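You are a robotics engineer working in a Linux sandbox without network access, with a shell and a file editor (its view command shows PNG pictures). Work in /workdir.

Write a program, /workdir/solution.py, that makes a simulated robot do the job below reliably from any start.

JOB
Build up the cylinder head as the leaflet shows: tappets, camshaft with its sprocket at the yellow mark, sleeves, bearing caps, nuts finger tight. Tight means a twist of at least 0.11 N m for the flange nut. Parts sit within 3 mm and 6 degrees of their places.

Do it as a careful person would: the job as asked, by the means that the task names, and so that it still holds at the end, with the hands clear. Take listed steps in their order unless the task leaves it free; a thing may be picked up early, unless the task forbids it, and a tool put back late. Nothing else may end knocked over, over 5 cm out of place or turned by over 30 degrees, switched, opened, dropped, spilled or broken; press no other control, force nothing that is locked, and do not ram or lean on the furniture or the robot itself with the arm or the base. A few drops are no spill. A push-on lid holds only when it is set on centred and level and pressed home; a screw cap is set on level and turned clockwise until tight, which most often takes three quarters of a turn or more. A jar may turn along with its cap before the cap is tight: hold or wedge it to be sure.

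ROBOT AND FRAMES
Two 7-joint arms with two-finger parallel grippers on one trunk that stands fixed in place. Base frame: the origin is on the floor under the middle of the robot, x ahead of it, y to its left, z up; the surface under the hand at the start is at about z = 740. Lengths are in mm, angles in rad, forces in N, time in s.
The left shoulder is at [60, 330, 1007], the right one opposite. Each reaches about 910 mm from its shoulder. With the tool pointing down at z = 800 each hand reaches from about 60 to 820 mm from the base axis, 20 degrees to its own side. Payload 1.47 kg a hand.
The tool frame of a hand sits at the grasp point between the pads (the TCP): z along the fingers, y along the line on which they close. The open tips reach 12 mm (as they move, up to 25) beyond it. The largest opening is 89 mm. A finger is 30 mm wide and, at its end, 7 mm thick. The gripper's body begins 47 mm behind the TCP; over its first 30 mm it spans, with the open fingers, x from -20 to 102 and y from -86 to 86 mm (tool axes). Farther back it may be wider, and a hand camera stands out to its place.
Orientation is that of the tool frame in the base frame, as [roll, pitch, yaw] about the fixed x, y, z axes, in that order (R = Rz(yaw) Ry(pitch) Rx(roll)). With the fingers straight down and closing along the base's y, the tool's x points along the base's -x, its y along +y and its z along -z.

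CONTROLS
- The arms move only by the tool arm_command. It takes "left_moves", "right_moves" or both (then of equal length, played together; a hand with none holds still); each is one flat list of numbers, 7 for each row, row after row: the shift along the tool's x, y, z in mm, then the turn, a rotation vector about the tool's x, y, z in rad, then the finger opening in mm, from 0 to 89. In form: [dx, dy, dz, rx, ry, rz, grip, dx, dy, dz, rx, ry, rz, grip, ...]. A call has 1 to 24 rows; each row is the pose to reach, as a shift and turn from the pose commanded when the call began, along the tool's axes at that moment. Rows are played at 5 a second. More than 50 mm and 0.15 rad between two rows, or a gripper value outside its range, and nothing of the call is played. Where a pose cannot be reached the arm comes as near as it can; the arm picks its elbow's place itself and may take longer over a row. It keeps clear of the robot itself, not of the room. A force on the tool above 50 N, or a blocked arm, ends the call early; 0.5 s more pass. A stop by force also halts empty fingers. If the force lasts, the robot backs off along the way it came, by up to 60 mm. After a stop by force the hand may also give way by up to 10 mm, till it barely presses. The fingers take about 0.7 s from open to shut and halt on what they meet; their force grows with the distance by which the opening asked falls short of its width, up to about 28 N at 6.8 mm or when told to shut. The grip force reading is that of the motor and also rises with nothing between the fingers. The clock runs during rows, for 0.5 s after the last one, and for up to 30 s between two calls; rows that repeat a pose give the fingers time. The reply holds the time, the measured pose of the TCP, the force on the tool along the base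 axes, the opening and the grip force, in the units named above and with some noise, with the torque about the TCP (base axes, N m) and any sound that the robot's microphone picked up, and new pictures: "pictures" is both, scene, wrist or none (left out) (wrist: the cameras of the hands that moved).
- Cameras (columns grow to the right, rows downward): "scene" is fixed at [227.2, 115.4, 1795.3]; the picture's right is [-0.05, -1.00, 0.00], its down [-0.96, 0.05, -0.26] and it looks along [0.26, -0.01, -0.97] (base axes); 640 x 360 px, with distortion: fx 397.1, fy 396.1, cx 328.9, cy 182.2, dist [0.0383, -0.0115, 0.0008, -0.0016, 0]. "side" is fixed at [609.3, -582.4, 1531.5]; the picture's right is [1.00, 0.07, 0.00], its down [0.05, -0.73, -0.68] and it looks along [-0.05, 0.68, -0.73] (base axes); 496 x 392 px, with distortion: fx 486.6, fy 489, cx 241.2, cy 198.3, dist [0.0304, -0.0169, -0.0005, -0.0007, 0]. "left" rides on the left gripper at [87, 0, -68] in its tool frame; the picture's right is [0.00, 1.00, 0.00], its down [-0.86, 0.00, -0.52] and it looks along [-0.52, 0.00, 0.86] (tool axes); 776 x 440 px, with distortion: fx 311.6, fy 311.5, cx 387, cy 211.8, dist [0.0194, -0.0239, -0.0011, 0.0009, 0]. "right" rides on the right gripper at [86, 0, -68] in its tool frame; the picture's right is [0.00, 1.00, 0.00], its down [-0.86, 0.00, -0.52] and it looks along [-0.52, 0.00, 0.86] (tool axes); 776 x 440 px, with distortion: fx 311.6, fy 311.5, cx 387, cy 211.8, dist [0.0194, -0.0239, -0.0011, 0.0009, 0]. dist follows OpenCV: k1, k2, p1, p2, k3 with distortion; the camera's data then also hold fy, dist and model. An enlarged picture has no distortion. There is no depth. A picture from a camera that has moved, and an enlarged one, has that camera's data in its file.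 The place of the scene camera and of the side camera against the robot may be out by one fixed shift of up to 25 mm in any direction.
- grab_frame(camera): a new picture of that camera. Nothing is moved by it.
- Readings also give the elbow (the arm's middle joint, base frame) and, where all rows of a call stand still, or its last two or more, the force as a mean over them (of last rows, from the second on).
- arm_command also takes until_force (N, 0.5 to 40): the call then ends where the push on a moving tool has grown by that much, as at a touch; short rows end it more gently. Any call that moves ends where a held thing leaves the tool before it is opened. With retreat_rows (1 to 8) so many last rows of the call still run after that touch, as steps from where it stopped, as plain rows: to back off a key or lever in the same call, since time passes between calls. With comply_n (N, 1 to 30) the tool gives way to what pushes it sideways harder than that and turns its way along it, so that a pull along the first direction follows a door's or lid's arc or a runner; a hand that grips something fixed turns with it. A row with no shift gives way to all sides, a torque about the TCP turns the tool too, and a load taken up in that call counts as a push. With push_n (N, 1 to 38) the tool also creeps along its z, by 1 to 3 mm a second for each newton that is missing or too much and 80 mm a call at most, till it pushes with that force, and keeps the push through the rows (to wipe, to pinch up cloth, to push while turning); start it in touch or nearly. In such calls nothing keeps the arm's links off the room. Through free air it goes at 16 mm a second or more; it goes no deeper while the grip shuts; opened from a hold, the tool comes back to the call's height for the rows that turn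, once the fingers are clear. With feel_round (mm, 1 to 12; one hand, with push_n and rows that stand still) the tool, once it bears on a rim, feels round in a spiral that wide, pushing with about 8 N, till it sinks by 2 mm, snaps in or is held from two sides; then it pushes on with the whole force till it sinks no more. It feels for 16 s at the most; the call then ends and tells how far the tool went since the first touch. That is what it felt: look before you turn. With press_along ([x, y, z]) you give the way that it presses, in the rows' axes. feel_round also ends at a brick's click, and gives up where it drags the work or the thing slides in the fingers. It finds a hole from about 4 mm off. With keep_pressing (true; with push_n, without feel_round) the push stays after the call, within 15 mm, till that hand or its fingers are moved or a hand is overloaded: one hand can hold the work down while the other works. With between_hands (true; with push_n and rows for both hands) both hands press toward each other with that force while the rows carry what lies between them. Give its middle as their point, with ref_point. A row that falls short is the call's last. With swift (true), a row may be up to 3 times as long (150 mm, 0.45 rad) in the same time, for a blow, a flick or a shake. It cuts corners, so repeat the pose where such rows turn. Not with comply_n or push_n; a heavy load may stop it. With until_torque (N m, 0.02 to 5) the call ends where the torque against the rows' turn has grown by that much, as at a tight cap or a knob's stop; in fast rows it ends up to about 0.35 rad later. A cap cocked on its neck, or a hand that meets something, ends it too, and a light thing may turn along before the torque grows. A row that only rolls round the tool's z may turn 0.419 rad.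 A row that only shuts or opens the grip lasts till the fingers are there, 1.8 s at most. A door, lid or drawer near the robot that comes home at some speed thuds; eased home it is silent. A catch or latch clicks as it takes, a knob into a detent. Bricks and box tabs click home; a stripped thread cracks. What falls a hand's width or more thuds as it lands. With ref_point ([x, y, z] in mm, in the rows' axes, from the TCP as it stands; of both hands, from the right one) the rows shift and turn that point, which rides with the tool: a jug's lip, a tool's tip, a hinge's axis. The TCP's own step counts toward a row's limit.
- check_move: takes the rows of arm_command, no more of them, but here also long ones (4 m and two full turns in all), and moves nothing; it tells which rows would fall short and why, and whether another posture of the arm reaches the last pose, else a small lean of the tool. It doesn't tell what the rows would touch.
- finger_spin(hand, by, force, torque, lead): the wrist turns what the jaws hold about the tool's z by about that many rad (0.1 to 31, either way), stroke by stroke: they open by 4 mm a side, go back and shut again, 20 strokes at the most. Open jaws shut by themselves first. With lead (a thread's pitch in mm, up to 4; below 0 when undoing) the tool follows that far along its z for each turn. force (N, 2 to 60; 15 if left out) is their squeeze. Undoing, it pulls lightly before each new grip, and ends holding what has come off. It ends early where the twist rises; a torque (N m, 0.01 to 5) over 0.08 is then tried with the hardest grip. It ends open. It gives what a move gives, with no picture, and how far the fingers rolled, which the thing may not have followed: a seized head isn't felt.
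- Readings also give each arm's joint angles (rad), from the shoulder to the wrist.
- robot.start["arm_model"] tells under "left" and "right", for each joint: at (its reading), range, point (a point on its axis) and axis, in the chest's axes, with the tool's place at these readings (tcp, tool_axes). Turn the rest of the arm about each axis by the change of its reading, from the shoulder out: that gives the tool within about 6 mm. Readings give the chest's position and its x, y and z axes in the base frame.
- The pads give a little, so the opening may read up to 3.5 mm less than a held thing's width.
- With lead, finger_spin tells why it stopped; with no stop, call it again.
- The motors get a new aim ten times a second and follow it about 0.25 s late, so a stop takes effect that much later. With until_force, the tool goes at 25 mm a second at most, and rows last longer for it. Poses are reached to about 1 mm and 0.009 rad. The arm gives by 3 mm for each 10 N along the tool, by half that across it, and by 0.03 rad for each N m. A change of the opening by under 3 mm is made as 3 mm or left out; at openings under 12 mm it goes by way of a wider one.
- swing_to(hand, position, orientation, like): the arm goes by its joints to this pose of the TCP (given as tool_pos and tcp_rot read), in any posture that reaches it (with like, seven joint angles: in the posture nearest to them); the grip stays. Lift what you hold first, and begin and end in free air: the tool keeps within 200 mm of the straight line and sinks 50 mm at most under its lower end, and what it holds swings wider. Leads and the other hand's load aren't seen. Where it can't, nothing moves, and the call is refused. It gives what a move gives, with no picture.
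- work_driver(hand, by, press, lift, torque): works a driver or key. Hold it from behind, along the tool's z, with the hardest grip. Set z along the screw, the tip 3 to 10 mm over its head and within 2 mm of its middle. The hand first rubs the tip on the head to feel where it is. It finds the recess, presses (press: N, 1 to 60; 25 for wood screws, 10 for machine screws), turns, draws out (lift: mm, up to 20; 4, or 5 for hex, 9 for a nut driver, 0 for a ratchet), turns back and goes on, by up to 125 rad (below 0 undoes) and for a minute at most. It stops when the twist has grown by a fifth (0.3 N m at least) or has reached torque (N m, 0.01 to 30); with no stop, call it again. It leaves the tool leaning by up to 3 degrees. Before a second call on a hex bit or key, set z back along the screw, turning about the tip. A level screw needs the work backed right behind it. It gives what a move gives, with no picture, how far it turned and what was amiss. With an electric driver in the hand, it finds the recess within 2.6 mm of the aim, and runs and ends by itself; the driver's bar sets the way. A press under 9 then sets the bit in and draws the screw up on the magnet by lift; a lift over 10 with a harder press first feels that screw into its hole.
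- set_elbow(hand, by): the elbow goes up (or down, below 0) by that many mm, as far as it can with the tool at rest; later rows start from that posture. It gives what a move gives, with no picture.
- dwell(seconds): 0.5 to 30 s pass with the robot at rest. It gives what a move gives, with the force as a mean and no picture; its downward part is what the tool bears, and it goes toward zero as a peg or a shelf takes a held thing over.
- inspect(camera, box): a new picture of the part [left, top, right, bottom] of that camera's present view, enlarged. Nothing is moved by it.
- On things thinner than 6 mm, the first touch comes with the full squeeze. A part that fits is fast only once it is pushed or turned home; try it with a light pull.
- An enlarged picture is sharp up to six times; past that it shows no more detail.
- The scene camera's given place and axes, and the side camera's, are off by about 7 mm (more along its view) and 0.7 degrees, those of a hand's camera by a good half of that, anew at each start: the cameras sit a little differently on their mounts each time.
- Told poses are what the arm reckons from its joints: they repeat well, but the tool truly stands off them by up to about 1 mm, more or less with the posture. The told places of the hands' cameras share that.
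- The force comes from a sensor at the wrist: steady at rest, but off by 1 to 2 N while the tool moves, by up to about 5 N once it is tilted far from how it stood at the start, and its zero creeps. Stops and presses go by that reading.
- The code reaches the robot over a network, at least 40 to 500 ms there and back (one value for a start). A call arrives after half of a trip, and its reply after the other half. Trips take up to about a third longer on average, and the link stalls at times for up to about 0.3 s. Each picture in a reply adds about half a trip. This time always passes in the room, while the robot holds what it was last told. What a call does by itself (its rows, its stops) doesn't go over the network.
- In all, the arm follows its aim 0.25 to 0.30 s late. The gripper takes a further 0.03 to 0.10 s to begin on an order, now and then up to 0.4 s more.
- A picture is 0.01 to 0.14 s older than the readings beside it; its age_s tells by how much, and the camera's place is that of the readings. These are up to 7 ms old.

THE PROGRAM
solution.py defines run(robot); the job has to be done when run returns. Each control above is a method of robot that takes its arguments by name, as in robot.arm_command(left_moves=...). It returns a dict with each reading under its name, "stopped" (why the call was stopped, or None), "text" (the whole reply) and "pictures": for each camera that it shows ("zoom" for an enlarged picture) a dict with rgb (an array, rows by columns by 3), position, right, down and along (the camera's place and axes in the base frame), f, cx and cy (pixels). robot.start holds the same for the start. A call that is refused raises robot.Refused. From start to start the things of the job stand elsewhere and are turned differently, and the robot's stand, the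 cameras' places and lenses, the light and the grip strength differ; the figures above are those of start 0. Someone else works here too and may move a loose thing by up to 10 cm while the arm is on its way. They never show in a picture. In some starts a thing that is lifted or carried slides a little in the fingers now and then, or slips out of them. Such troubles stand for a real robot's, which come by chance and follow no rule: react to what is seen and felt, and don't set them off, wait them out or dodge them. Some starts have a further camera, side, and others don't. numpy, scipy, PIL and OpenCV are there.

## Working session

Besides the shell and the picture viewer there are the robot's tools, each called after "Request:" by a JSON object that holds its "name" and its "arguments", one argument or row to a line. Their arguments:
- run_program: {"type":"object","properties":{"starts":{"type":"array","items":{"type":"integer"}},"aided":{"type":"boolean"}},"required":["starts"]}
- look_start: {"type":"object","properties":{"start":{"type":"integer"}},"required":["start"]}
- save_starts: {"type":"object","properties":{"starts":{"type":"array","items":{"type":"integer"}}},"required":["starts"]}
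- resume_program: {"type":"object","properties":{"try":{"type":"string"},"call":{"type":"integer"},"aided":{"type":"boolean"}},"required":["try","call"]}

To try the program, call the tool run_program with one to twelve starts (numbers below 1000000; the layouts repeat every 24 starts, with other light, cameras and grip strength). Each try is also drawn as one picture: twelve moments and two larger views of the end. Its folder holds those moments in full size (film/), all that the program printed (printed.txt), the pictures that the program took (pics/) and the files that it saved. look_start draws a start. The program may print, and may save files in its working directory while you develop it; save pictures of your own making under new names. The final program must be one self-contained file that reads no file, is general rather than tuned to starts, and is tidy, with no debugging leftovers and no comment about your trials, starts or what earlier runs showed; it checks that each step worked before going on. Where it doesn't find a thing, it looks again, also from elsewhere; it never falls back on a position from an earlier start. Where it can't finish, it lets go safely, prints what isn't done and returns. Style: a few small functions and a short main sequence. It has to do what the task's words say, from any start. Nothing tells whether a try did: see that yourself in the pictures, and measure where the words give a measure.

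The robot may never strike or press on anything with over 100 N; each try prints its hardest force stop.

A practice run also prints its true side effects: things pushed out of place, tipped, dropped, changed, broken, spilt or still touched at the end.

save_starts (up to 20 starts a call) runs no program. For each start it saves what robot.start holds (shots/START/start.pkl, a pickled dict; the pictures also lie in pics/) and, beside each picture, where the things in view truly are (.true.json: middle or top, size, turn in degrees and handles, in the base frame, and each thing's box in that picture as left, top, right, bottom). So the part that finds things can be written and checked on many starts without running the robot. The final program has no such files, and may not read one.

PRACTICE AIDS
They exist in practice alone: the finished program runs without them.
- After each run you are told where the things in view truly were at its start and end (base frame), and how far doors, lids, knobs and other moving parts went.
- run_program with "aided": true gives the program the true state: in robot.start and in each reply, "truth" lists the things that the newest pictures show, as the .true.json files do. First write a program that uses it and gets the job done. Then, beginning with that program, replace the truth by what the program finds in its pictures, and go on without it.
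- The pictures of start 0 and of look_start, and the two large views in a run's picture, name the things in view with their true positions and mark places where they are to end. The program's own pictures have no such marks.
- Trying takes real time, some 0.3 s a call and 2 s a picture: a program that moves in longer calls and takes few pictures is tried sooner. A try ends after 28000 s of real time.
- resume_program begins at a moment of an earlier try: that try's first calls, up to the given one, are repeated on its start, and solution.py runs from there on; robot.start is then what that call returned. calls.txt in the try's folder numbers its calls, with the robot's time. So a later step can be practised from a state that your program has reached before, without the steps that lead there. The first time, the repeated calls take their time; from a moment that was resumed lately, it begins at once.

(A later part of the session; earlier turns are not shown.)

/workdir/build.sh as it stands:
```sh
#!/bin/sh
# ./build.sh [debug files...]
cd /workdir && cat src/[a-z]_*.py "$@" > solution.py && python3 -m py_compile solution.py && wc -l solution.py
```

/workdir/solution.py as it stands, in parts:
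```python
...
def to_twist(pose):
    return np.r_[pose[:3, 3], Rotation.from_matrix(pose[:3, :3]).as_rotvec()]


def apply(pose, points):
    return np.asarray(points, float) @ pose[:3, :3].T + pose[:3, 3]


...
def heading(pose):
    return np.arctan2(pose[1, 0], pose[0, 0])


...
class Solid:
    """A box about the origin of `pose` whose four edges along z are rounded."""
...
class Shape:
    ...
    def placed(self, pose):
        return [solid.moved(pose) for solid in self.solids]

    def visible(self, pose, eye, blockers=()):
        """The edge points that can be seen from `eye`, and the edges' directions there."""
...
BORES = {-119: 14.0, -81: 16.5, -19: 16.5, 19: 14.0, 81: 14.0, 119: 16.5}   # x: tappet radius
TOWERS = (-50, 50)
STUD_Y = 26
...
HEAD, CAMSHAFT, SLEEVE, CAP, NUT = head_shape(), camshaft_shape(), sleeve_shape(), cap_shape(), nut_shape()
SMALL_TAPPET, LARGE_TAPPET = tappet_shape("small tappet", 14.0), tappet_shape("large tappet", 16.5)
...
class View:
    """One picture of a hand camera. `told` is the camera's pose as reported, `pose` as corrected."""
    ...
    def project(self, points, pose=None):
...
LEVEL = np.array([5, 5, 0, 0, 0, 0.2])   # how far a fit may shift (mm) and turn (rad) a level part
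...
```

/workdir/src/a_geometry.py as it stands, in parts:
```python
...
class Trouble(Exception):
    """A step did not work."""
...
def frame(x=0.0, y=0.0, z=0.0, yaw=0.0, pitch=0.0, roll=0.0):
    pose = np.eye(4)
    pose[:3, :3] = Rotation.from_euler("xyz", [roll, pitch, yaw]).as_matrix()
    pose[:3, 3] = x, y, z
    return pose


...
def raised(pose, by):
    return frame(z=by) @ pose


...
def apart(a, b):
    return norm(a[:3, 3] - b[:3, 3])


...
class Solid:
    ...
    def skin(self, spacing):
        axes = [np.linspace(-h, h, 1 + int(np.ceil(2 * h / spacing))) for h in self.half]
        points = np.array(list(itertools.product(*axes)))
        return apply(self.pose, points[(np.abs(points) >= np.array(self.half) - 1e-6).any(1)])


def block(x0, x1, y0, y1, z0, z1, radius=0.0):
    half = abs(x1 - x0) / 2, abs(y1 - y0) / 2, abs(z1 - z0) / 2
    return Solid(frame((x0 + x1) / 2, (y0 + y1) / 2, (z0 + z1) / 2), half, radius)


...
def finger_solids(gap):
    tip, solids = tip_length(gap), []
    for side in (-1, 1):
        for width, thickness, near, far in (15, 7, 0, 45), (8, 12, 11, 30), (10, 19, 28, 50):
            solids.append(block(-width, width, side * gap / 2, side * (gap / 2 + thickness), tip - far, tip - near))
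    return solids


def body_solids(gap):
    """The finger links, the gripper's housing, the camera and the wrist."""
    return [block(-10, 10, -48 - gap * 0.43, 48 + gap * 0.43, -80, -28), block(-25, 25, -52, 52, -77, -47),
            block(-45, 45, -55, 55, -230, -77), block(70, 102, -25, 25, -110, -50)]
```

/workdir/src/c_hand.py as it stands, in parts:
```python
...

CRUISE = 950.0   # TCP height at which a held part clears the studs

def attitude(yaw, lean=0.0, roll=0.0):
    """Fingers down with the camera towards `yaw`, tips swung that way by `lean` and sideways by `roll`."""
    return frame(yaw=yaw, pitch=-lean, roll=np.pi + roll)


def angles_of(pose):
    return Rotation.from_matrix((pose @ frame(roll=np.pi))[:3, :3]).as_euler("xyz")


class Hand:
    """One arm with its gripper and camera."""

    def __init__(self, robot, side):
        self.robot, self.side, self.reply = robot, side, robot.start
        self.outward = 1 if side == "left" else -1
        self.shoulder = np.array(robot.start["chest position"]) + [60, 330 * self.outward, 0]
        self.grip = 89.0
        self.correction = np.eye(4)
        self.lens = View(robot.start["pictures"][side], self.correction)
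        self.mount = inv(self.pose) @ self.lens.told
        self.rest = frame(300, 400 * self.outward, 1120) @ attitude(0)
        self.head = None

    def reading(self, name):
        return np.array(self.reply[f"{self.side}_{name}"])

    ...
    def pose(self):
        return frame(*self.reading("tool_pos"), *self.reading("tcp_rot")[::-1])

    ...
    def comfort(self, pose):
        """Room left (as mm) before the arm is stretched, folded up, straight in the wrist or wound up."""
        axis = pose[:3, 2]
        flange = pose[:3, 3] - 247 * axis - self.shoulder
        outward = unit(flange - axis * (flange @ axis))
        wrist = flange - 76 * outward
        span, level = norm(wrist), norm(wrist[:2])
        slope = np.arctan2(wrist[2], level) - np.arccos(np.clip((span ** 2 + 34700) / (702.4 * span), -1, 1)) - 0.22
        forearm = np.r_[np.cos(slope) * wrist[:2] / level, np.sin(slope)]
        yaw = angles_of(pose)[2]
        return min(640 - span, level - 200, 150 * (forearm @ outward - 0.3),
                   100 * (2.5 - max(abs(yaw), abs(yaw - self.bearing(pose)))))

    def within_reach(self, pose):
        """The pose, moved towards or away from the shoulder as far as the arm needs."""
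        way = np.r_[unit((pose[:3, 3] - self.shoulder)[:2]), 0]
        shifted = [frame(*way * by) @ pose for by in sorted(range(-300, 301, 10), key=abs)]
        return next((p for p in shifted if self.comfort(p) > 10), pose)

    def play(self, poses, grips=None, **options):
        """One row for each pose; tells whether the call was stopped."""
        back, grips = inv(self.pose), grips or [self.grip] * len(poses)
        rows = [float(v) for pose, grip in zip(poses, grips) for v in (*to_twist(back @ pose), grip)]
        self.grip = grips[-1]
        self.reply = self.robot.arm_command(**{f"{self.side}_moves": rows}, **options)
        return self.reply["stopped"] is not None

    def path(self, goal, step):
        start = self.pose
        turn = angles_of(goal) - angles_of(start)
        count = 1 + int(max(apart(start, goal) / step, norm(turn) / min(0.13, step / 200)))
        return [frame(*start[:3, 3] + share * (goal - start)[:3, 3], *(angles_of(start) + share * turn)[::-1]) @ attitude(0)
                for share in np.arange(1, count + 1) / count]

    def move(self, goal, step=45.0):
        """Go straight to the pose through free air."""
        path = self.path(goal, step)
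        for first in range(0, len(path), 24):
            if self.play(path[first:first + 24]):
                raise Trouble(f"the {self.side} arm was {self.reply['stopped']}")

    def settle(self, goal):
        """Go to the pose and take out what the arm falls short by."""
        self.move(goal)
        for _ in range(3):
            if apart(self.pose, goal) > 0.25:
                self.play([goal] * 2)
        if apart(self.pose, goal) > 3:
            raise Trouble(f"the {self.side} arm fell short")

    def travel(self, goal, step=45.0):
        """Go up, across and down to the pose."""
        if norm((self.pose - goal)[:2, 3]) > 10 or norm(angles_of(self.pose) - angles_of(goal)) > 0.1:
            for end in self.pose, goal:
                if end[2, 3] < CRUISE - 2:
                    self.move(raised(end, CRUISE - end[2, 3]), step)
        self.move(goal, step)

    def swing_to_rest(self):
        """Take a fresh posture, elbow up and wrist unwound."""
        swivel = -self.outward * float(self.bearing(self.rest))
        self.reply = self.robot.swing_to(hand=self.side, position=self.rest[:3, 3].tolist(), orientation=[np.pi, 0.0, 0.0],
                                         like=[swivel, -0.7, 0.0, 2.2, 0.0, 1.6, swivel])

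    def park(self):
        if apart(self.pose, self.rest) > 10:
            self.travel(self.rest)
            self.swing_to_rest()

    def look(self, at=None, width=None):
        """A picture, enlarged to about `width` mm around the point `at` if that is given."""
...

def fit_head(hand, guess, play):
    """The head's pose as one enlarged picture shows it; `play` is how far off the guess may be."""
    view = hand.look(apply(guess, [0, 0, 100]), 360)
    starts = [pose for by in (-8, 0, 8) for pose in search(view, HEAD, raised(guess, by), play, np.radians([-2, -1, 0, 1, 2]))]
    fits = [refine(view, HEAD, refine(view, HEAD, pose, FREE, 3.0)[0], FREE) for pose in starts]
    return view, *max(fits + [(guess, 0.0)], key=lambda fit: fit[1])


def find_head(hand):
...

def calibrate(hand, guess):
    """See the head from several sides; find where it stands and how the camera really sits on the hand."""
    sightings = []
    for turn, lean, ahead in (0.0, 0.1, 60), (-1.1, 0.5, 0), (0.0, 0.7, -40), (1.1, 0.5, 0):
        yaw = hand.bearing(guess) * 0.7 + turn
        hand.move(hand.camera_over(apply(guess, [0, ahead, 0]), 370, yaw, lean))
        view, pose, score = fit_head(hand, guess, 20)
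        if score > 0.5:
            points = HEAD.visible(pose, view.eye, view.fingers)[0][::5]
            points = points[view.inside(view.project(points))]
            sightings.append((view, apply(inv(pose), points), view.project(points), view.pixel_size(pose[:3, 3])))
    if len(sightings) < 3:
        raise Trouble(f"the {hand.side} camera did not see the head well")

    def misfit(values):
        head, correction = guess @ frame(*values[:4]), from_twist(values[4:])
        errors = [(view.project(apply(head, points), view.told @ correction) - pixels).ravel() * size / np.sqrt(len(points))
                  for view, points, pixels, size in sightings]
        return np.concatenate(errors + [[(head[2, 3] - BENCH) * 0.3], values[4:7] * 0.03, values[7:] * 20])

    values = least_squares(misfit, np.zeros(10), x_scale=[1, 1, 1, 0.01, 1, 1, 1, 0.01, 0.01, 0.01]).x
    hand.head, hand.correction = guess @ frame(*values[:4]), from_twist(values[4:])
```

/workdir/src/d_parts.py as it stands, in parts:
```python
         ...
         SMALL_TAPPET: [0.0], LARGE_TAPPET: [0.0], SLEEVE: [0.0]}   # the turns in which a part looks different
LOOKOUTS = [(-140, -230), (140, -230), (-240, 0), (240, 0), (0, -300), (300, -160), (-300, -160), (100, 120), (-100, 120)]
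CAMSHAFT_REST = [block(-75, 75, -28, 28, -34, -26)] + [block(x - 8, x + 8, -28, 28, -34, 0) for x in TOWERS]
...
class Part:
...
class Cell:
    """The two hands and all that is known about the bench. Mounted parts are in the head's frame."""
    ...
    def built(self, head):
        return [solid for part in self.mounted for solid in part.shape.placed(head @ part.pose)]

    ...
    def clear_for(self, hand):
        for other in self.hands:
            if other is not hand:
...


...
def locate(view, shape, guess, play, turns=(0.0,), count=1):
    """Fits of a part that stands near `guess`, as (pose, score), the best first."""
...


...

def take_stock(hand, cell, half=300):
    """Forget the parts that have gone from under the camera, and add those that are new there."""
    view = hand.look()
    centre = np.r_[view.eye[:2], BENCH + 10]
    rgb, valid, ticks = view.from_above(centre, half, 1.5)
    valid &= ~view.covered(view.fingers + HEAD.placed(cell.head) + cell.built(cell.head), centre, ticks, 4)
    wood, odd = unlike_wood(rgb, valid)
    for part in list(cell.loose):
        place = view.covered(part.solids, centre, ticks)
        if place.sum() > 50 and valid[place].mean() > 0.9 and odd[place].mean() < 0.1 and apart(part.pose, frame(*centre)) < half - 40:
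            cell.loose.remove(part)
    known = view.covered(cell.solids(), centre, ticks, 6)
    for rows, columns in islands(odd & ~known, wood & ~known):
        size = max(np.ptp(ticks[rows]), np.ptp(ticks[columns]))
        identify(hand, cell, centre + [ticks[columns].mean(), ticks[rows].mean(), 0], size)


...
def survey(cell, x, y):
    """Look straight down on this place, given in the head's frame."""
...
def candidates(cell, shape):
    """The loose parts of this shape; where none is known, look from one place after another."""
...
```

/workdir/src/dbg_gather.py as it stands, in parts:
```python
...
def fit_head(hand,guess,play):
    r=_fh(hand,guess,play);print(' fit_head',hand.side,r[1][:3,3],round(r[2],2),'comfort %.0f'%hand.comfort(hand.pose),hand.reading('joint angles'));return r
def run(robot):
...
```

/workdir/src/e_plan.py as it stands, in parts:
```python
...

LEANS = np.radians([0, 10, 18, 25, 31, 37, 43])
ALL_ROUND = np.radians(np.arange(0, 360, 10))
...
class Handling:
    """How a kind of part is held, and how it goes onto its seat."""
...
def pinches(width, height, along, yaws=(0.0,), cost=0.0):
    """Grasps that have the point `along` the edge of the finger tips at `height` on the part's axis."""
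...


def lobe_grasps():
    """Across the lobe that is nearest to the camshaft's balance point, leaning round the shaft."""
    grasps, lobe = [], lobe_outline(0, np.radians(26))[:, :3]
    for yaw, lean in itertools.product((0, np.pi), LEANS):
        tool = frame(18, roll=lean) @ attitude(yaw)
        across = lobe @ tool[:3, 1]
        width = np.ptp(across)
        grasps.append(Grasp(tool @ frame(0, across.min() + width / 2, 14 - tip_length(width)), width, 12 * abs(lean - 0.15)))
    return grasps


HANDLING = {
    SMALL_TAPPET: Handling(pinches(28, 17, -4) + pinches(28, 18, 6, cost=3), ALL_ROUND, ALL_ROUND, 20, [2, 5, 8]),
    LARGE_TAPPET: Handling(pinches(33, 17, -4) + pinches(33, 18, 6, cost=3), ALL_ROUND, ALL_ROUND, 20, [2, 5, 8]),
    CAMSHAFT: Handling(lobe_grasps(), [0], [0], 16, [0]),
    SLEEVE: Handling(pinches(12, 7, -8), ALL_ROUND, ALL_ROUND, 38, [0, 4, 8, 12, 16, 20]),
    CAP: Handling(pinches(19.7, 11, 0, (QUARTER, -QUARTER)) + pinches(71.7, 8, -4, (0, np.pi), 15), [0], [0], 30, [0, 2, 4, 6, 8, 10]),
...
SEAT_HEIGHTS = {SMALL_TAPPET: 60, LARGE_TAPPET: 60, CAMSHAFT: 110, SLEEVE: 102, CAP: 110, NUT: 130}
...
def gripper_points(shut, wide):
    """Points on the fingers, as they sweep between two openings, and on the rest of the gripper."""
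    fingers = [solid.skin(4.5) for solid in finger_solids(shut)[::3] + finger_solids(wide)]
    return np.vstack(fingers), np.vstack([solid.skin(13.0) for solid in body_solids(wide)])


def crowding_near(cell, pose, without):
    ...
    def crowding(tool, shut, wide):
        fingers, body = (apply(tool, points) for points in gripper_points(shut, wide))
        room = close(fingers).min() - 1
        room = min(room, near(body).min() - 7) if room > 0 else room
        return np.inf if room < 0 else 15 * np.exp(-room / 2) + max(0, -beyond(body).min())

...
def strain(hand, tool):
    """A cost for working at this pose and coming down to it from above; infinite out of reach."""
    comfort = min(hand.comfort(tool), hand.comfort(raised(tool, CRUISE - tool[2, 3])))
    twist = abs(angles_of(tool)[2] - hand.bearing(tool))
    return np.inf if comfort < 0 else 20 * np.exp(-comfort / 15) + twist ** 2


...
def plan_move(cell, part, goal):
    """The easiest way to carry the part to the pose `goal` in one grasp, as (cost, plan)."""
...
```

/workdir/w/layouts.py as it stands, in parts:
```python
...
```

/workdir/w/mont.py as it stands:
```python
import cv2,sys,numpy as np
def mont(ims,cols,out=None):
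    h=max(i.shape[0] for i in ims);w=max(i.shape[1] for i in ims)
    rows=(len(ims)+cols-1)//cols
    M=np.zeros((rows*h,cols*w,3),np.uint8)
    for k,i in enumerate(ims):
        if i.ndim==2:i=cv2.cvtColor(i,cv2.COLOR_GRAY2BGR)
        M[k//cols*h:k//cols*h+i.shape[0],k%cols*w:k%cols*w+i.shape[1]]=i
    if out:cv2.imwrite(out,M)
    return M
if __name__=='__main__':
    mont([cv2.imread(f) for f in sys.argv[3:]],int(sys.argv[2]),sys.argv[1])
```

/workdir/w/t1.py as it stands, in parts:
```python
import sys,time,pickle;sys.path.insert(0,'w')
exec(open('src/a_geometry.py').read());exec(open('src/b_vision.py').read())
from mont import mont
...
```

View /workdir/w/a.png

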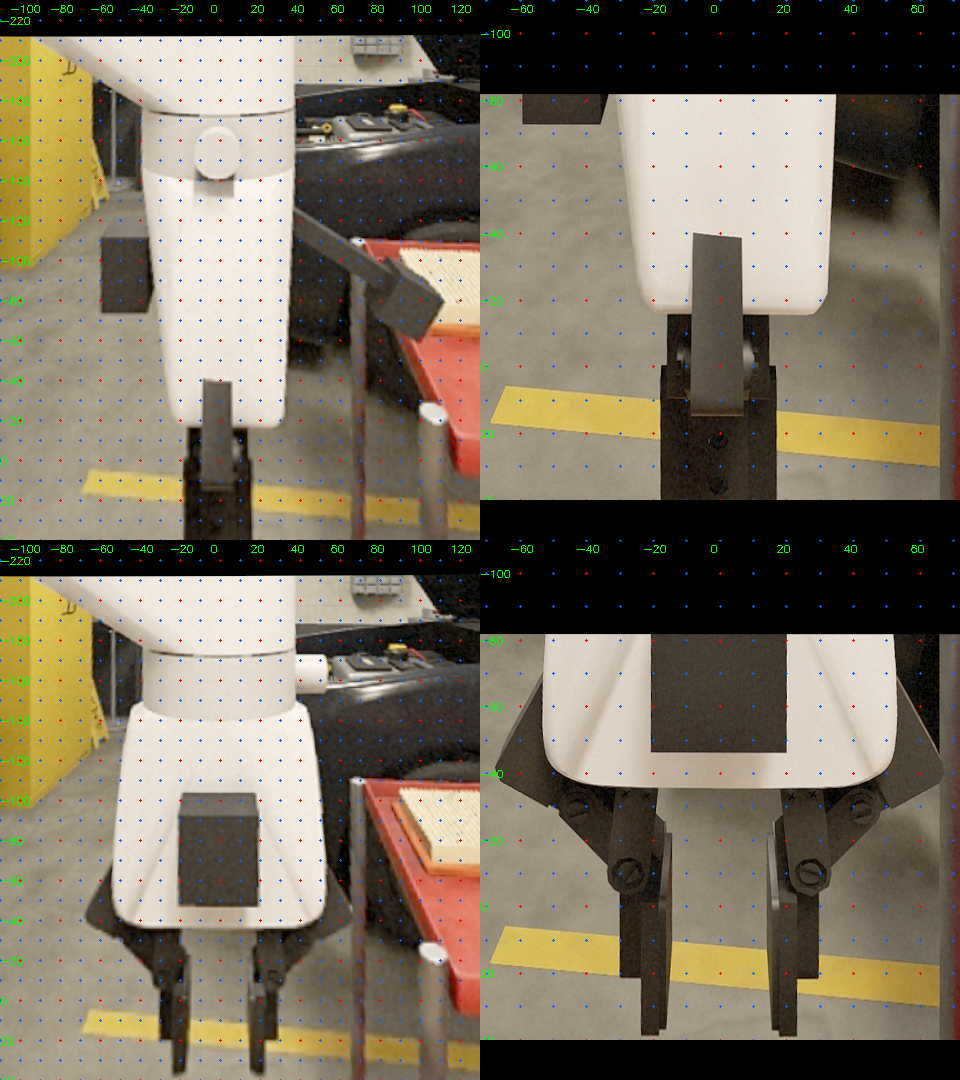

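```bash
cd /workdir && python3 - <<'E'
s=open('src/a_geometry.py').read()
s=s.replace("(15, 7, 0, 45), (8, 12, 11, 30), (10, 19, 28, 50):","(15, 7, 0, 45), (8, 13, 11, 30), (14, 20, 27, 60), (8, 31, 38, 60):")
old=s[s.index("def body_solids"):]
new='''def body_solids(gap):
    """The finger links, the gripper's housing with the box on its back, and the camera."""
    links = 52 + 0.45 * gap
    return [block(-8, 8, -links, links, -80, -32), block(-22, 28, -52, 52, -85, -47), block(-37, 38, -52, 52, -200, -85),
            block(-56, -28, -17, 17, -125, -86), block(70, 110, -25, 25, -110, -55)]
'''
s=s.replace(old,new)
open('src/a_geometry.py','w').write(s)
s=open('src/c_hand.py').read()
s=s.replace("CRUISE = 950.0   # TCP height at which a held part clears the studs","CLEAR, CRUISE = 918.0, 955.0   # TCP heights at which the fingers, and all that they may hold, are above the studs")
old=s[s.index("    def travel("):s.index("    def swing_to_rest")]
new='''    def way_up(self, pose):
        clear = raised(pose, max(0.0, CLEAR - pose[2, 3]))
        return [clear, self.within_reach(raised(clear, max(0.0, CRUISE - clear[2, 3])))]

    def travel(self, goal, step=45.0):
        """Go up, across and down to the pose."""
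        self.move(*self.way_up(self.pose), *self.way_up(goal)[::-1], goal, step=step)

'''
s=s.replace(old,new)
old=s[s.index("    def path("):s.index("    def settle")]
new='''    def move(self, *goals, step=45.0):
        """Go straight from pose to pose through free air."""
        path = [pose for start, goal in zip((self.pose, *goals), goals) for pose in line(start, goal, step)]
        for first in range(0, len(path), 24):
            if self.play(path[first:first + 24]):
                raise Trouble(f"the {self.side} arm was {self.reply['stopped']}")

'''
s=s.replace(old,new)
s=s.replace('''class Hand:''','''def line(start, goal, step):
    """Poses at most `step` apart on the straight way to `goal`."""
    turn = angles_of(goal) - angles_of(start)
    count = 1 + int(max(apart(start, goal) / step, norm(turn) / 0.13))
    return [frame(*start[:3, 3] + share * (goal - start)[:3, 3], *(angles_of(start) + share * turn)[::-1]) @ attitude(0)
            for share in np.arange(1, count + 1) / count]


class Hand:''')
s=s.replace("min(640 - span,","min(644 - span,").replace("range(-300, 301, 10), key=abs)]","range(-300, 301, 5), key=abs)]").replace("self.comfort(p) > 10), pose)","self.comfort(p) > 5), pose)")
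open('src/c_hand.py','w').write(s)
s=open('src/e_plan.py').read()
s=s.replace("raised(tool, CRUISE - tool[2, 3])","raised(tool, CLEAR - tool[2, 3])")
s=s.replace("[0, 10, 18, 25, 31, 37, 43]","[0, 8, 15, 20, 25, 30, 35, 41]")
s=s.replace("finger_solids(shut)[::3]","finger_solids(shut)[::4]").replace("near(body).min() - 7","near(body).min() - 5").replace("solid.skin(13.0)","solid.skin(10.0)")
s=s.replace("Handling(pinches(28, 17, -4) + pinches(28, 18, 6, cost=3),","Handling(tappet_grasps(28),").replace("Handling(pinches(33, 17, -4) + pinches(33, 18, 6, cost=3),","Handling(tappet_grasps(33),")
s=s.replace('''def lobe_grasps():''','''def tappet_grasps(width):
    return pinches(width, 17, -3) + pinches(width, 18, 8, cost=3) + pinches(width, 17, -9, cost=3)


def lobe_grasps():''')
open('src/e_plan.py','w').write(s)
E
(python3 w/plan1.py 22 12 13 9 > w/o1.txt &  python3 w/plan1.py 20 21 15 4 > w/o2.txt; wait); cat w/o1.txt w/o2.txt
```

```text
22 sm:l20/53>-32d8c12 la:l35/44>-82d8c31 la:r20/-67>58d8c33 sma:NONE sm:r20/115>58d8c23 la:r15/-80>48d8c14 ca:r20/86>88d0c27 sl:l20/-95>-12d8c20 sl:r20/47>8d12c20 be:l20/7>-2d8c23 be:l35/37>-2d10c37 nu:r25/66>58d0c61 nu:r35/84>58d0c40 nu:r20/-77>48d0c18 nu:r25/-12>48d0c51 t16
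12 sm:l15/-87>-35d8c10 la:l35/40>-85d8c24 la:r15/-64>65d8c21 sm:r20/-26>85d8c26 sm:r15/90>65d8c14 la:r8/77>65d5c11 ca:r15/82>85d0c12 sl:l20/-76>-5d8c18 sl:l25/69>-35d12c23 be:l30/-59>-5d8c25 be:r25/6>-5d10c29 nu:r20/-65>55d0c20 nu:l25/-96>5d0c26 nu:r8/-11>55d0c14 nut:NONE t16
13 sm:l15/-96>-32d8c10 la:l35/39>-82d8c23 la:r20/-71>58d8c26 sm:l30/50>-82d8c30 sm:r15/-9>68d8c16 la:r20/-75>68d8c14 ca:r15/87>88d0c20 sl:l20/-96>8d8c20 sl:l20/-88>-42d12c23 be:l15/-13>-2d6c16 be:l20/-12>-2d10c36 nu:r25/80>58d0c24 nu:r35/-36>58d0c59 nu:r15/120>58d0c20 nut:NONE t15
9 sm:l0/-21>4d5c8 la:l0/-31>-86d5c9 la:l8/-31>-86d5c11 sm:l20/55>-86d8c15 sm:r15/-20>74d8c17 la:r15/-50>54d8c13 ca:l15/-84>-86d0c9 sl:l0/-11>4d12c17 sl:l8/94>-26d16c22 be:l8/104>4d8c10 be:l15/-115>4d10c15 nu:r20/116>64d0c32 nu:r41/74>54d0c129 nu:r15/-82>64d0c18 nu:r30/-31>64d0c45 t18
20 sm:r0/53>40d5c8 la:l0/-65>-90d5c8 la:l0/-62>-90d5c7 sm:r0/62>90d5c9 sm:r0/68>90d5c8 la:l8/-66>-70d8c6 ca:l0/-90>-90d0c5 sl:r8/58>10d12c17 sl:r0/72>40d16c18 be:r8/-61>90d0c25 be:r8/16>0d10c11 nu:l15/9>0d0c19 nu:r0/-71>60d0c12 nu:l0/-48>-20d0c10 nu:r0/40>60d0c18 t27
21 sm:l15/-112>-31d8c11 la:l35/45>-81d8c23 la:r20/-71>59d8c30 sm:l30/54>-81d8c28 sm:r15/73>69d8c18 la:r15/-67>49d8c13 ca:r20/88>89d0c25 sl:l20/-85>9d8c19 sl:r20/82>-1d12c20 be:l30/-74>-91d0c42 bea:NONE nu:r30/58>69d0c34 nu:r35/-73>59d0c60 nu:r20/-28>59d0c37 nu:r25/-93>49d0c27 t16
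15 sm:l8/-104>-42d8c10 la:l8/-104>-82d5c14 la:l8/-57>-92d5c18 sm:l25/39>-92d8c19 sm:r15/46>68d8c16 la:r15/-68>68d8c13 ca:l8/-94>-92d0c10 sl:l0/-9>-2d12c18 sl:r20/47>8d12c20 be:l0/128>-2d8c26 be:l8/4>-2d10c17 nu:r35/128>78d0c83 nu:r41/57>58d0c100 nu:l15/-19>8d0c16 nu:r25/-36>58d0c52 t19
4 sm:l8/54>-36d8c9 la:l8/-110>-86d5c12 la:l15/-66>-86d8c18 sm:l25/64>-86d8c19 sm:r15/112>74d8c15 la:r8/-69>74d5c13 ca:r8/96>94d0c13 sl:r20/19>14d8c18 sl:r20/65>-6d12c21 be:l15/77>4d6c20 be:l20/-114>4d10c19 nu:r20/102>64d0c19 nu:r25/-2>64d0c44 nu:r15/-15>54d0c30 nu:r20/117>54d0c21 t21
```

```bash
cd /workdir
python3 - <<'E'
s=open('src/c_hand.py').read()
s=s.replace('''    def settle(self, goal):''','''    def feel(self, goal, force=6.0, step=2.5):
        """Go slowly to the pose; tells whether something was met on the way."""
        path = line(self.pose, goal, step)
        return any(self.play(path[first:first + 24], until_force=force) for first in range(0, len(path), 24))

    def set_grip(self, gap):
        self.play([self.pose], [max(0.0, gap)])

    def settle(self, goal):''')
s=s.replace("        self.move(goal)\n        for _ in range(3):","        self.move(goal, step=20.0)\n        for _ in range(3):")
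open('src/c_hand.py','w').write(s)
E
cat > src/f_work.py <<'E'

# ---------------------------------------------------------------- picking and placing

IN_HAND = np.array([4, 0.5, 4, 0.005, 0.1, 0.01])   # how a part can shift between the pads, in tool axes
ON_BENCH = np.array([2, 2, 1, 0.001, 0.001, 0.004])   # how far the head can be from where an arm reckons it
SEATED = np.array([0.7, 0.7, 5, 0.02, 0.02, 0.02])


def look_at(hand, shape, pose):
    return hand.look(apply(pose, [0, 0, shape.face]), 250 if shape is CAMSHAFT else 150 if shape is CAP else 80)


def pick(cell, plan):
    """Look at the part from just above, take it and lift it."""
    hand, part, grasp = plan.hand, plan.part, plan.grasp
    hand.grip = grasp.width + 11
    hand.travel(raised(plan.start @ grasp.pose, 40))
    view = look_at(hand, part.shape, plan.start)
    pose, score = (locate(view, part.shape, plan.start, 8) + [(None, 0.0)])[0]
    cell.loose.remove(part)
    if score < 0.45 or abs(to_twist(inv(plan.start) @ pose)[5]) > 0.3:
        raise Trouble(f"the {part.shape.name} is no longer where it was")
    hand.settle(raised(pose @ grasp.pose, 25))
    if hand.feel(pose @ grasp.pose):
        raise Trouble(f"the fingers met something above the {part.shape.name}")
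    hand.set_grip(grasp.width - 9)
    if not holds(plan):
        raise Trouble(f"the fingers missed the {part.shape.name}")
    hand.move(raised(hand.pose, 20), step=7.0)


def holds(plan):
    return -4 < plan.hand.gap - plan.grasp.width < 1.5


def see_held(plan, held):
    """The part's pose in the tool's frame, as the camera sees it."""
    hand, shape = plan.hand, plan.part.shape
    view = look_at(hand, shape, hand.pose @ held)
    pose = hand.pose @ held
    for span in 3.0, 1.0:
        pose, score = refine(view, shape, pose, IN_HAND, span, axes=hand.pose @ frame(z=20))
    if score < 0.4 or not holds(plan):
        raise Trouble(f"the {shape.name} is not in the fingers as it was taken")
    return inv(hand.pose) @ pose


def see_head(cell, hand, point, blockers):
    """The head's pose as seen around this point, which takes out the arm's and the camera's own errors."""
    view = hand.look(point, 220)
    pose, score = refine(view, HEAD, hand.head, ON_BENCH, 2.0, cell.built(hand.head) + blockers)
    return pose if score > 0.4 else hand.head


def insert(cell, plan):
    """Line the part up over its seat and lower it until it may be let go."""
    hand, shape, held = plan.hand, plan.part.shape, inv(plan.grasp.pose)
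    seat, entry = inv(cell.head) @ plan.goal, HANDLING[shape].entry
    hand.travel(raised(hand.head @ seat, entry + 10) @ inv(held), 30.0)
    for _ in range(3):
        held = see_held(plan, held)
        head = see_head(cell, hand, apply(plan.goal, [0, 0, entry]), shape.placed(hand.pose @ held))
        home = head @ seat @ inv(held)
        hand.settle(raised(home, entry + 3))
        if not hand.feel(raised(home, plan.drop)) or hand.pose[2, 3] < home[2, 3] + plan.drop + 1.5:
            return head
        hand.move(raised(home, entry + 10), step=7.0)
    raise Trouble(f"the {shape.name} does not go onto its seat")


def let_go(plan):
    plan.hand.set_grip(plan.grasp.width + 7)
    plan.hand.move(raised(plan.hand.pose, 45), step=10.0)


def see_seated(cell, hand, head, seat):
    """How far the part stands above its seat; infinite if it is not there."""
    view = look_at(hand, seat.shape, head @ seat.pose)
    blockers = [solid for solid in HEAD.placed(head)] + cell.built(head)
    fits = [refine(view, seat.shape, raised(head @ seat.pose, by), SEATED, 1.5, blockers) for by in (0, 4, 8, 14)]
    pose, score = max(fits, key=lambda fit: fit[1])
    return (pose - head @ seat.pose)[2, 3] if score > 0.4 else np.inf


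def mount(cell, seat):
    goal = cell.head @ seat.pose
    for part in sorted(candidates(cell, seat.shape), key=lambda part: apart(part.pose, goal)):
        cost, plan = plan_move(cell, part, goal)
        if plan:
            break
    else:
        raise Trouble("no plan")
    cell.clear_for(plan.hand).park()
    pick(cell, plan)
    head = insert(cell, plan)
    let_go(plan)
    see_seated(cell, plan.hand, head, seat)
    cell.mounted.append(seat)
E
cat > src/g_main.py <<'E'

# ---------------------------------------------------------------- the job

def seats():
    """The parts on their seats, in the head's frame and in the leaflet's order."""
    places = [(SMALL_TAPPET if radius < 15 else LARGE_TAPPET, x, 0) for x, radius in BORES.items()] + [(CAMSHAFT, 0, 0)]
    places += [(SLEEVE, x, -STUD_Y) for x in TOWERS] + [(CAP, x, 0) for x in TOWERS]
    places += [(NUT, x, y) for y in (STUD_Y, -STUD_Y) for x in TOWERS]
    return [Part(shape, frame(x, y, SEAT_HEIGHTS[shape])) for shape, x, y in places]


def get_ready(cell):
    for hand in cell.hands:
        hand.swing_to_rest()
    cell.head = find_head(cell.hands[1])
    for hand in cell.hands[::-1]:
        calibrate(cell.clear_for(hand), cell.head)
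    cell.head = cell.hands[0].head
    for lookout in LOOKOUTS[:4]:
        survey(cell, *lookout)


def run(robot):
    cell = Cell(robot)
    get_ready(cell)
    for seat in seats():
        mount(cell, seat)
E
sed -i 's/^LOOKOUTS = \[(-140, -230), (140, -230), (-240, 0), (240, 0),/LOOKOUTS = [(-140, -230), (-240, 0), (140, -230), (240, 0),/' src/d_parts.py
cat > src/zdebug.txt <<'E'

# ======== debug hooks ========
import pickle,time,sys,base64,traceback,os
np.set_printoptions(precision=2,suppress=True,linewidth=190)
LOG=open('log.txt','w');T0=time.time();CALLS=[0];NPIC=[0];ROBOT=[None]
def log(*a):print(f'[{CALLS[0]}]',*a,file=LOG,flush=True)
def tw(p):return to_twist(p)*[1,1,1,57.3,57.3,57.3]
class Counting:
    def __init__(s,r):s.r=r;s.start=r.start;s.Refused=r.Refused
    def __getattr__(s,n):
        f=getattr(s.r,n)
        def g(**k):
            r=f(**k);CALLS[0]+=1;s.last=r;return r
        return g
_vi=View.__init__
def vi(self,picture,correction,fingers=()):
    _vi(self,picture,correction,fingers);self.picture=picture;self.correction=correction
View.__init__=vi
_refine=refine
SHOW={'see_held','see_head','see_seated','pick'}
def overlay(view,shape,pose,blockers,name):
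    im=view.picture['rgb'][:,:,::-1].copy()
    for u in view.project(shape.visible(pose,view.eye,view.fingers+list(blockers))[0]):
        if abs(u).max()<2000:cv2.circle(im,(int(u[0]*16),int(u[1]*16)),14,(0,255,0),-1,cv2.LINE_AA,4)
    cv2.putText(im,name,(5,15),0,.5,(0,0,255),1);cv2.imwrite(name+'.jpg',im)
def refine(view,shape,guess,slack=LEVEL,span=1.5,blockers=(),axes=None):
    pose,score=_refine(view,shape,guess,slack,span,blockers,axes)
    f=sys._getframe(1);names=[f.f_code.co_name,f.f_back.f_code.co_name]
    who=next((n for n in names if n in SHOW),None)
    if who:
        a=guess if axes is None else axes
        log('  fit',who,shape.name,'d',tw(inv(a)@pose@inv(guess)@a),'score %.2f'%score)
        name='v%04d_%s'%(CALLS[0],who)
        if who=='see_held' or score>getattr(view,'best',-1):
            view.best=score;overlay(view,shape,pose,blockers,name)
            pickle.dump(dict(pic={k:v for k,v in view.picture.items() if k!='rgb'},corr=view.correction,fingers=[(s.pose,s.half,s.radius) for s in view.fingers],
              blockers=[(s.pose,s.half,s.radius) for s in blockers],shape=shape.name,guess=getattr(view,'guess0',guess),pose=pose,axes=axes,png=cv2.imencode('.png',view.picture['rgb'])[1]),open(name+'.pkl','wb'))
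        view.guess0=getattr(view,'guess0',guess)
    return pose,score
_play=Hand.play
def play(self,poses,grips=None,**o):
    r=_play(self,poses,grips,**o);who=sys._getframe(1).f_code.co_name
    if r or who!='move':log('  play',who,self.side[0],len(poses),'err',(self.pose-poses[-1])[:3,3],'z %.1f'%self.pose[2,3],'F',self.reading('wrist_force'),'T',self.reading('torque'),'gap',self.gap,self.reply['stopped'] or '', 'SOUND '+self.reply['text'][self.reply['text'].find('sound'):][:80].replace('\n',' ') if 'sound' in self.reply['text'] else '')
    return r
Hand.play=play
def wrap(name,before=None,after=None):
    f=globals()[name]
    def g(*a,**k):
        if before:before(*a,**k)
        try:r=f(*a,**k)
        except Trouble as e:
            if not getattr(e,'told',0):log('TROUBLE in',name,e);print('TROUBLE',CALLS[0],name,e);e.told=1
            raise
        if after:after(r,*a,**k)
        return r
    globals()[name]=g
def ang(p):return np.degrees(angles_of(p)).round()
wrap('pick',lambda c,p:log('PICK',p.part.shape.name,p.hand.side,'at',p.start[:2,3],ang(p.start@p.grasp.pose),'->',(inv(c.head)@p.goal)[:2,3].round(),ang(p.goal@p.grasp.pose),'drop',p.drop,'comfort %.0f %.0f'%(p.hand.comfort(p.start@p.grasp.pose),p.hand.comfort(p.goal@p.grasp.pose)),'t %.0f'%(time.time()-T0)))
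wrap('insert',None,lambda r,c,p:log('INSERTED joints',p.hand.reading('joint angles')))
wrap('see_seated',None,lambda r,*a:log('SEATED',np.round(r,2)))
wrap('calibrate',None,lambda r,h,g:log('CAL',h.side,h.head[:3,3],np.degrees(heading(h.head)).round(2),tw(h.correction)))
wrap('fit_head',None,lambda r,h,g,p:log('  fit_head',h.side,r[1][:3,3],np.degrees(heading(r[1])).round(2),round(r[2],2)))
wrap('take_stock',None,lambda r,h,c,*a:log('STOCK',[(p.shape.name[:3],*p.pose[:2,3].astype(int).tolist()) for p in c.loose]))
SH={s.name:s for s in(SMALL_TAPPET,LARGE_TAPPET,SLEEVE,CAP,NUT,CAMSHAFT)}
def checkpoint(cell):
    st=dict(call=CALLS[0],head=cell.head,loose=[(p.shape.name,p.pose) for p in cell.loose],mounted=[(p.shape.name,p.pose) for p in cell.mounted],rest=[(s.pose,s.half,s.radius) for s in cell.rest],
      hands=[dict(head=h.head,correction=h.correction,mount=h.mount,grip=h.grip,lens={k:v for k,v in h.lens.picture.items() if k!='rgb'}) for h in cell.hands])
    pickle.dump(st,open('cp%02d.pkl'%len(cell.mounted),'wb'));log('CHECKPOINT',len(cell.mounted),'call',CALLS[0],'t %.0f'%(time.time()-T0))
wrap('get_ready',None,lambda r,c:checkpoint(c))
def after_mount(r,c,s):
    checkpoint(c)
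    if len(c.mounted)>=STOP:raise SystemExit
wrap('mount',None,after_mount)
_run=run
def restore(robot):
    st=pickle.loads(base64.b64decode(RESUME));CALLS[0]=st['call']
    robot.start=dict(robot.start);robot.start['pictures']={s:dict(h['lens'],rgb=np.zeros((440,776,3),np.uint8)) for s,h in zip(('left','right'),st['hands'])}
    robot.start.setdefault('chest position',[0,0,1006.9])
    if 'left_tool_pos' not in robot.start or 'right_tool_pos' not in robot.start:
        r=robot.dwell(seconds=.5);robot.start.update({k:v for k,v in r.items() if k!='pictures'})
    cell=Cell(robot);cell.head=st['head'];cell.loose=[Part(SH[n],p) for n,p in st['loose']];cell.mounted=[Part(SH[n],p) for n,p in st['mounted']];cell.rest=[Solid(*s) for s in st['rest']]
    for h,d in zip(cell.hands,st['hands']):h.head,h.correction,h.mount,h.grip=d['head'],d['correction'],d['mount'],d['grip']
    return cell
def run(robot):
    robot=ROBOT[0]=Counting(robot)
    try:
        if RESUME:
            cell=restore(robot)
            if 'experiment' in globals():return experiment(cell)
            for seat in seats()[len(cell.mounted):]:mount(cell,seat)
        else:_run(robot)
    except SystemExit:pass
    except Trouble:log(traceback.format_exc())
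    print('real %.0f s'%(time.time()-T0))
E
cat > dbuild.py <<'E'
#!/usr/bin/env python3
# dbuild.py [stop=N] [resume=run/cpNN.pkl] [extra=file]
import sys,glob,base64,pickle,py_compile
o=dict(a.split('=') for a in sys.argv[1:])
s=''.join(open(f).read() for f in sorted(glob.glob('/workdir/src/[a-z]_*.py')))
r=''
if 'resume' in o:b=open(o['resume'],'rb').read();r=base64.b64encode(b).decode();print('resume at call',pickle.loads(b)['call'])
s+=f"\nSTOP={o.get('stop',99)}\nRESUME={r!r}\n"+open('/workdir/src/zdebug.txt').read()
if 'extra' in o:s+=open(o['extra']).read()
open('/workdir/solution.py','w').write(s);py_compile.compile('/workdir/solution.py',doraise=True)
E
chmod +x dbuild.py; ./dbuild.py stop=3
```

```text
(no output)
```

Request:
{"name": "run_program", "arguments": {
  "starts": [0],
  "aided": true
}}

```text
start 0: the program ran to its end; ended at 134 s after 86 calls; force stops 0; side effects: tappet0 is still touched; picture: runs/010_start0/film.png
truly, at the start (base frame, mm): small tappet middle [468.0, 260.0, 754.0], turned 34.0 degrees; large tappet middle [439.0, 50.0, 754.0], turned 5.0 degrees; large tappet middle [467.0, -10.0, 754.0], turned -71.0 degrees; small tappet middle [419.0, 204.0, 754.0], turned -128.0 degrees; small tappet middle [472.0, 105.0, 754.0], turned -176.0 degrees; large tappet middle [500.0, -145.0, 754.0], turned -95.0 degrees; camshaft middle [544.0, 51.0, 774.0], turned -87.0 degrees; dowel sleeve middle [457.0, 325.0, 748.0], turned -48.0 degrees; bearing cap middle [615.0, 351.0, 750.0], turned -121.0 degrees; dowel sleeve middle [555.0, 277.0, 748.0], turned 46.0 degrees; bearing cap middle [747.0, 364.0, 750.0], turned 74.0 degrees; flange nut middle [615.0, -173.0, 746.0], turned 3.0 degrees; flange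 nut middle [611.0, -133.0, 746.0], turned -50.0 degrees; flange nut middle [670.0, -209.0, 746.0], turned -29.0 degrees; flange nut middle [590.0, -211.0, 746.0], turned 65.0 degrees; camshaft rest middle [542.0, 67.0, 757.0], turned -87.0 degrees
truly, at the end (base frame, mm): small tappet middle [675.0, 208.0, 845.0], turned 36.0 degrees; large tappet middle [439.0, 50.0, 754.0], turned 5.0 degrees; large tappet middle [467.0, -10.0, 754.0], turned -71.0 degrees; small tappet middle [419.0, 204.0, 754.0], turned -128.0 degrees; small tappet middle [472.0, 105.0, 754.0], turned -176.0 degrees; large tappet middle [500.0, -145.0, 754.0], turned -95.0 degrees; camshaft middle [544.0, 51.0, 774.0], turned -87.0 degrees; dowel sleeve middle [457.0, 325.0, 748.0], turned -48.0 degrees; bearing cap middle [615.0, 351.0, 750.0], turned -121.0 degrees; dowel sleeve middle [555.0, 277.0, 748.0], turned 46.0 degrees; bearing cap middle [747.0, 364.0, 750.0], turned 74.0 degrees; flange nut middle [615.0, -173.0, 746.0], turned 3.0 degrees; flange nut middle [611.0, -133.0, 746.0], turned -50.0 degrees; flange nut middle [670.0, -209.0, 746.0], turned -29.0 degrees; flange nut middle [590.0, -211.0, 746.0], turned 65.0 degrees; camshaft rest middle [542.0, 67.0, 757.0], turned -87.0 degrees
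TROUBLE 86 insert the small tappet does not go onto its seat
real 233 s
```

```bash
cd /workdir && cut -c1-200 runs/010_start0/log.txt | grep -v STOCK; ls runs/010_start0; python3 w/mont.py w/a.png 2 $(ls runs/010_start0/v*.jpg | head -5)
```

```text
[5]   fit_head right [676.29  93.02 743.74] -88.66 0.89
[7]   fit_head right [676.04  93.05 743.04] -88.77 0.87
[9]   fit_head right [677.73  92.73 742.31] -88.61 0.89
[11]   fit_head right [673.37  92.53 741.  ] -88.63 0.87
[13]   fit_head right [673.1   89.82 742.62] -88.66 0.81
[13] CAL right [676.3   90.12 739.22] -88.47 [ 0.97 -3.12  2.8  -0.37  0.34 -0.17]
[17]   fit_head left [676.01  90.   745.69] -88.34 0.88
[19]   fit_head left [674.86  93.53 745.9 ] -88.31 0.85
[21]   fit_head left [672.33  90.87 746.29] -88.38 0.81
[23]   fit_head left [675.41  87.65 746.08] -88.35 0.84
[23] CAL left [676.63  90.64 739.85] -88.45 [-1.28 -0.78  6.11  0.42  0.06  0.12]
[50] CHECKPOINT 0 call 50 t 136
[52] PICK small tappet left at [467.5  260.61] [ -0.   0. -10.] -> [-119.    0.] [-0.  0.  2.] drop 5 comfort 30 81 t 149
[54]   fit pick small tappet d [0.04 0.04 0.   0.   0.   8.83] score 0.89
[56]   play settle l 2 err [-0.56 -0.56 -0.17] z 806.6 F [-0.3  0.   0. ] T [-0.01 -0.05  0.  ] gap 38.9  
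[57]   play settle l 2 err [0.64 0.34 0.03] z 806.8 F [-0.5  0.  -0.1] T [ 0.   -0.07  0.  ] gap 38.9  
[58]   play settle l 2 err [-0.76 -0.36 -0.07] z 806.7 F [-0.5  0.1  0.1] T [-0.02 -0.07  0.  ] gap 38.9  
[59]   play <genexpr> l 10 err [ 0.04  0.34 -0.17] z 781.6 F [-0.4  0.  -0.1] T [-0.01 -0.06  0.  ] gap 38.9  
[60]   play set_grip l 1 err [0.1 0.  0.1] z 781.7 F [-0.3  0.   0. ] T [-0.02 -0.05  0.01] gap 28.1  
[63]   fit see_held small tappet d [-1.14 -0.62  0.93  0.09 -0.68  0.  ] score 0.55
[63]   fit see_held small tappet d [ 0.01 -0.   -0.01  0.04 -0.    0.  ] score 0.61
[64]   fit see_head head d [ 0.17 -0.17  0.3  -0.01 -0.01 -0.02] score 0.86
[66]   play settle l 2 err [ 0.81 -0.28  0.25] z 866.1 F [-0.4  0.2 -0.8] T [-0.03 -0.07  0.01] gap 28.1  
[67]   play settle l 2 err [-0.29 -0.08 -0.05] z 865.8 F [-0.4  0.2 -0.6] T [-0.04 -0.06  0.01] gap 28.1  
[68]   play settle l 2 err [-0.49 -0.08  0.55] z 866.4 F [-0.5  0.2 -0.8] T [-0.03 -0.07  0.  ] gap 28.1  
[69]   play <genexpr> l 8 err [-0.39  0.02  7.75] z 855.6 F [-1.1  0.4 -0.3] T [-0.04 -0.03  0.  ] gap 28.1 stopped in row 8 (left hand): the force on the tool changed by as much as was asked; the com
[71]   fit see_held small tappet d [ 0.43  0.13 -0.58 -0.01  0.08 -0.  ] score 0.65
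[71]   fit see_held small tappet d [ 0.01  0.   -0.01  0.    0.    0.  ] score 0.60
[72]   fit see_head head d [ 0.21 -0.16  0.49 -0.01 -0.01 -0.02] score 0.91
[74]   play settle l 2 err [-0.6   0.35 -0.94] z 864.5 F [-0.3  0.  -0.7] T [-0.02 -0.05 -0.01] gap 28.1  
[75]   play settle l 2 err [ 0.2   0.15 -0.04] z 865.4 F [-0.2  0.1 -0.8] T [-0.02 -0.03  0.01] gap 28.1  
[76]   play settle l 2 err [0.1  0.25 0.36] z 865.8 F [-0.3 -0.2 -0.7] T [ 0.02 -0.04  0.01] gap 28.1  
[77]   play <genexpr> l 8 err [-0.4  -0.05  7.86] z 855.3 F [-1.7  0.  -0.8] T [ 0.   -0.07  0.01] gap 28.1 stopped in row 7 (left hand): the force on the tool changed by as much as was asked; the com
[79]   fit see_held small tappet d [-0.17 -0.06 -0.43  0.05  0.06  0.  ] score 0.57
[79]   fit see_held small tappet d [ 0.03 -0.   -0.02  0.04  0.01  0.  ] score 0.59
[80]   fit see_head head d [ 0.26 -0.12  0.34 -0.01 -0.01 -0.03] score 0.91
[82]   play settle l 2 err [ 0.47  0.31 -0.64] z 864.2 F [-0.4  0.2 -0.8] T [-0.04 -0.06  0.01] gap 28.1  
[83]   play settle l 2 err [-0.43 -0.69  0.06] z 864.9 F [-0.1  0.1 -0.7] T [-0.02 -0.01  0.01] gap 28.1  
[84]   play settle l 2 err [-0.13  0.31 -0.04] z 864.8 F [-0.5 -0.3 -0.8] T [ 0.03 -0.07  0.  ] gap 28.1  
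[85]   play <genexpr> l 8 err [-0.43  0.31  8.36] z 855.2 F [-1.  -0.1 -0.3] T [ 0.02 -0.07  0.02] gap 28.1 stopped in row 7 (left hand): the force on the tool changed by as much as was asked; the com
[86] TROUBLE in insert the small tappet does not go onto its seat
[86] Traceback (most recent call last):
  File "solution.py", line 1085, in run
    else:_run(robot)
         ~~~~^^^^^^^
  File "solution.py", line 991, in run
    mount(cell, seat)
    ~~~~~^^^^^^^^^^^^
  File "solution.py", line 1044, in g
    try:r=f(*a,**k)
          ~^^^^^^^^
  File "solution.py", line 961, in mount
    head = insert(cell, plan)
  File "solution.py", line 1044, in g
    try:r=f(*a,**k)
          ~^^^^^^^^
  File "solution.py", line 934, in insert
    raise Trouble(f"the {shape.name} does not go onto its seat")
<run_path>.Trouble: the small tappet does not go onto its seat

calls.txt
cp00.pkl
film
film.png
log.txt
pics
printed.txt
solution.py
v0054_pick.jpg
v0054_pick.pkl
v0063_see_held.jpg
v0063_see_held.pkl
v0064_see_head.jpg
v0064_see_head.pkl
v0071_see_held.jpg
v0071_see_held.pkl
v0072_see_head.jpg
v0072_see_head.pkl
v0079_see_held.jpg
v0079_see_held.pkl
v0080_see_head.jpg
v0080_see_head.pkl
```

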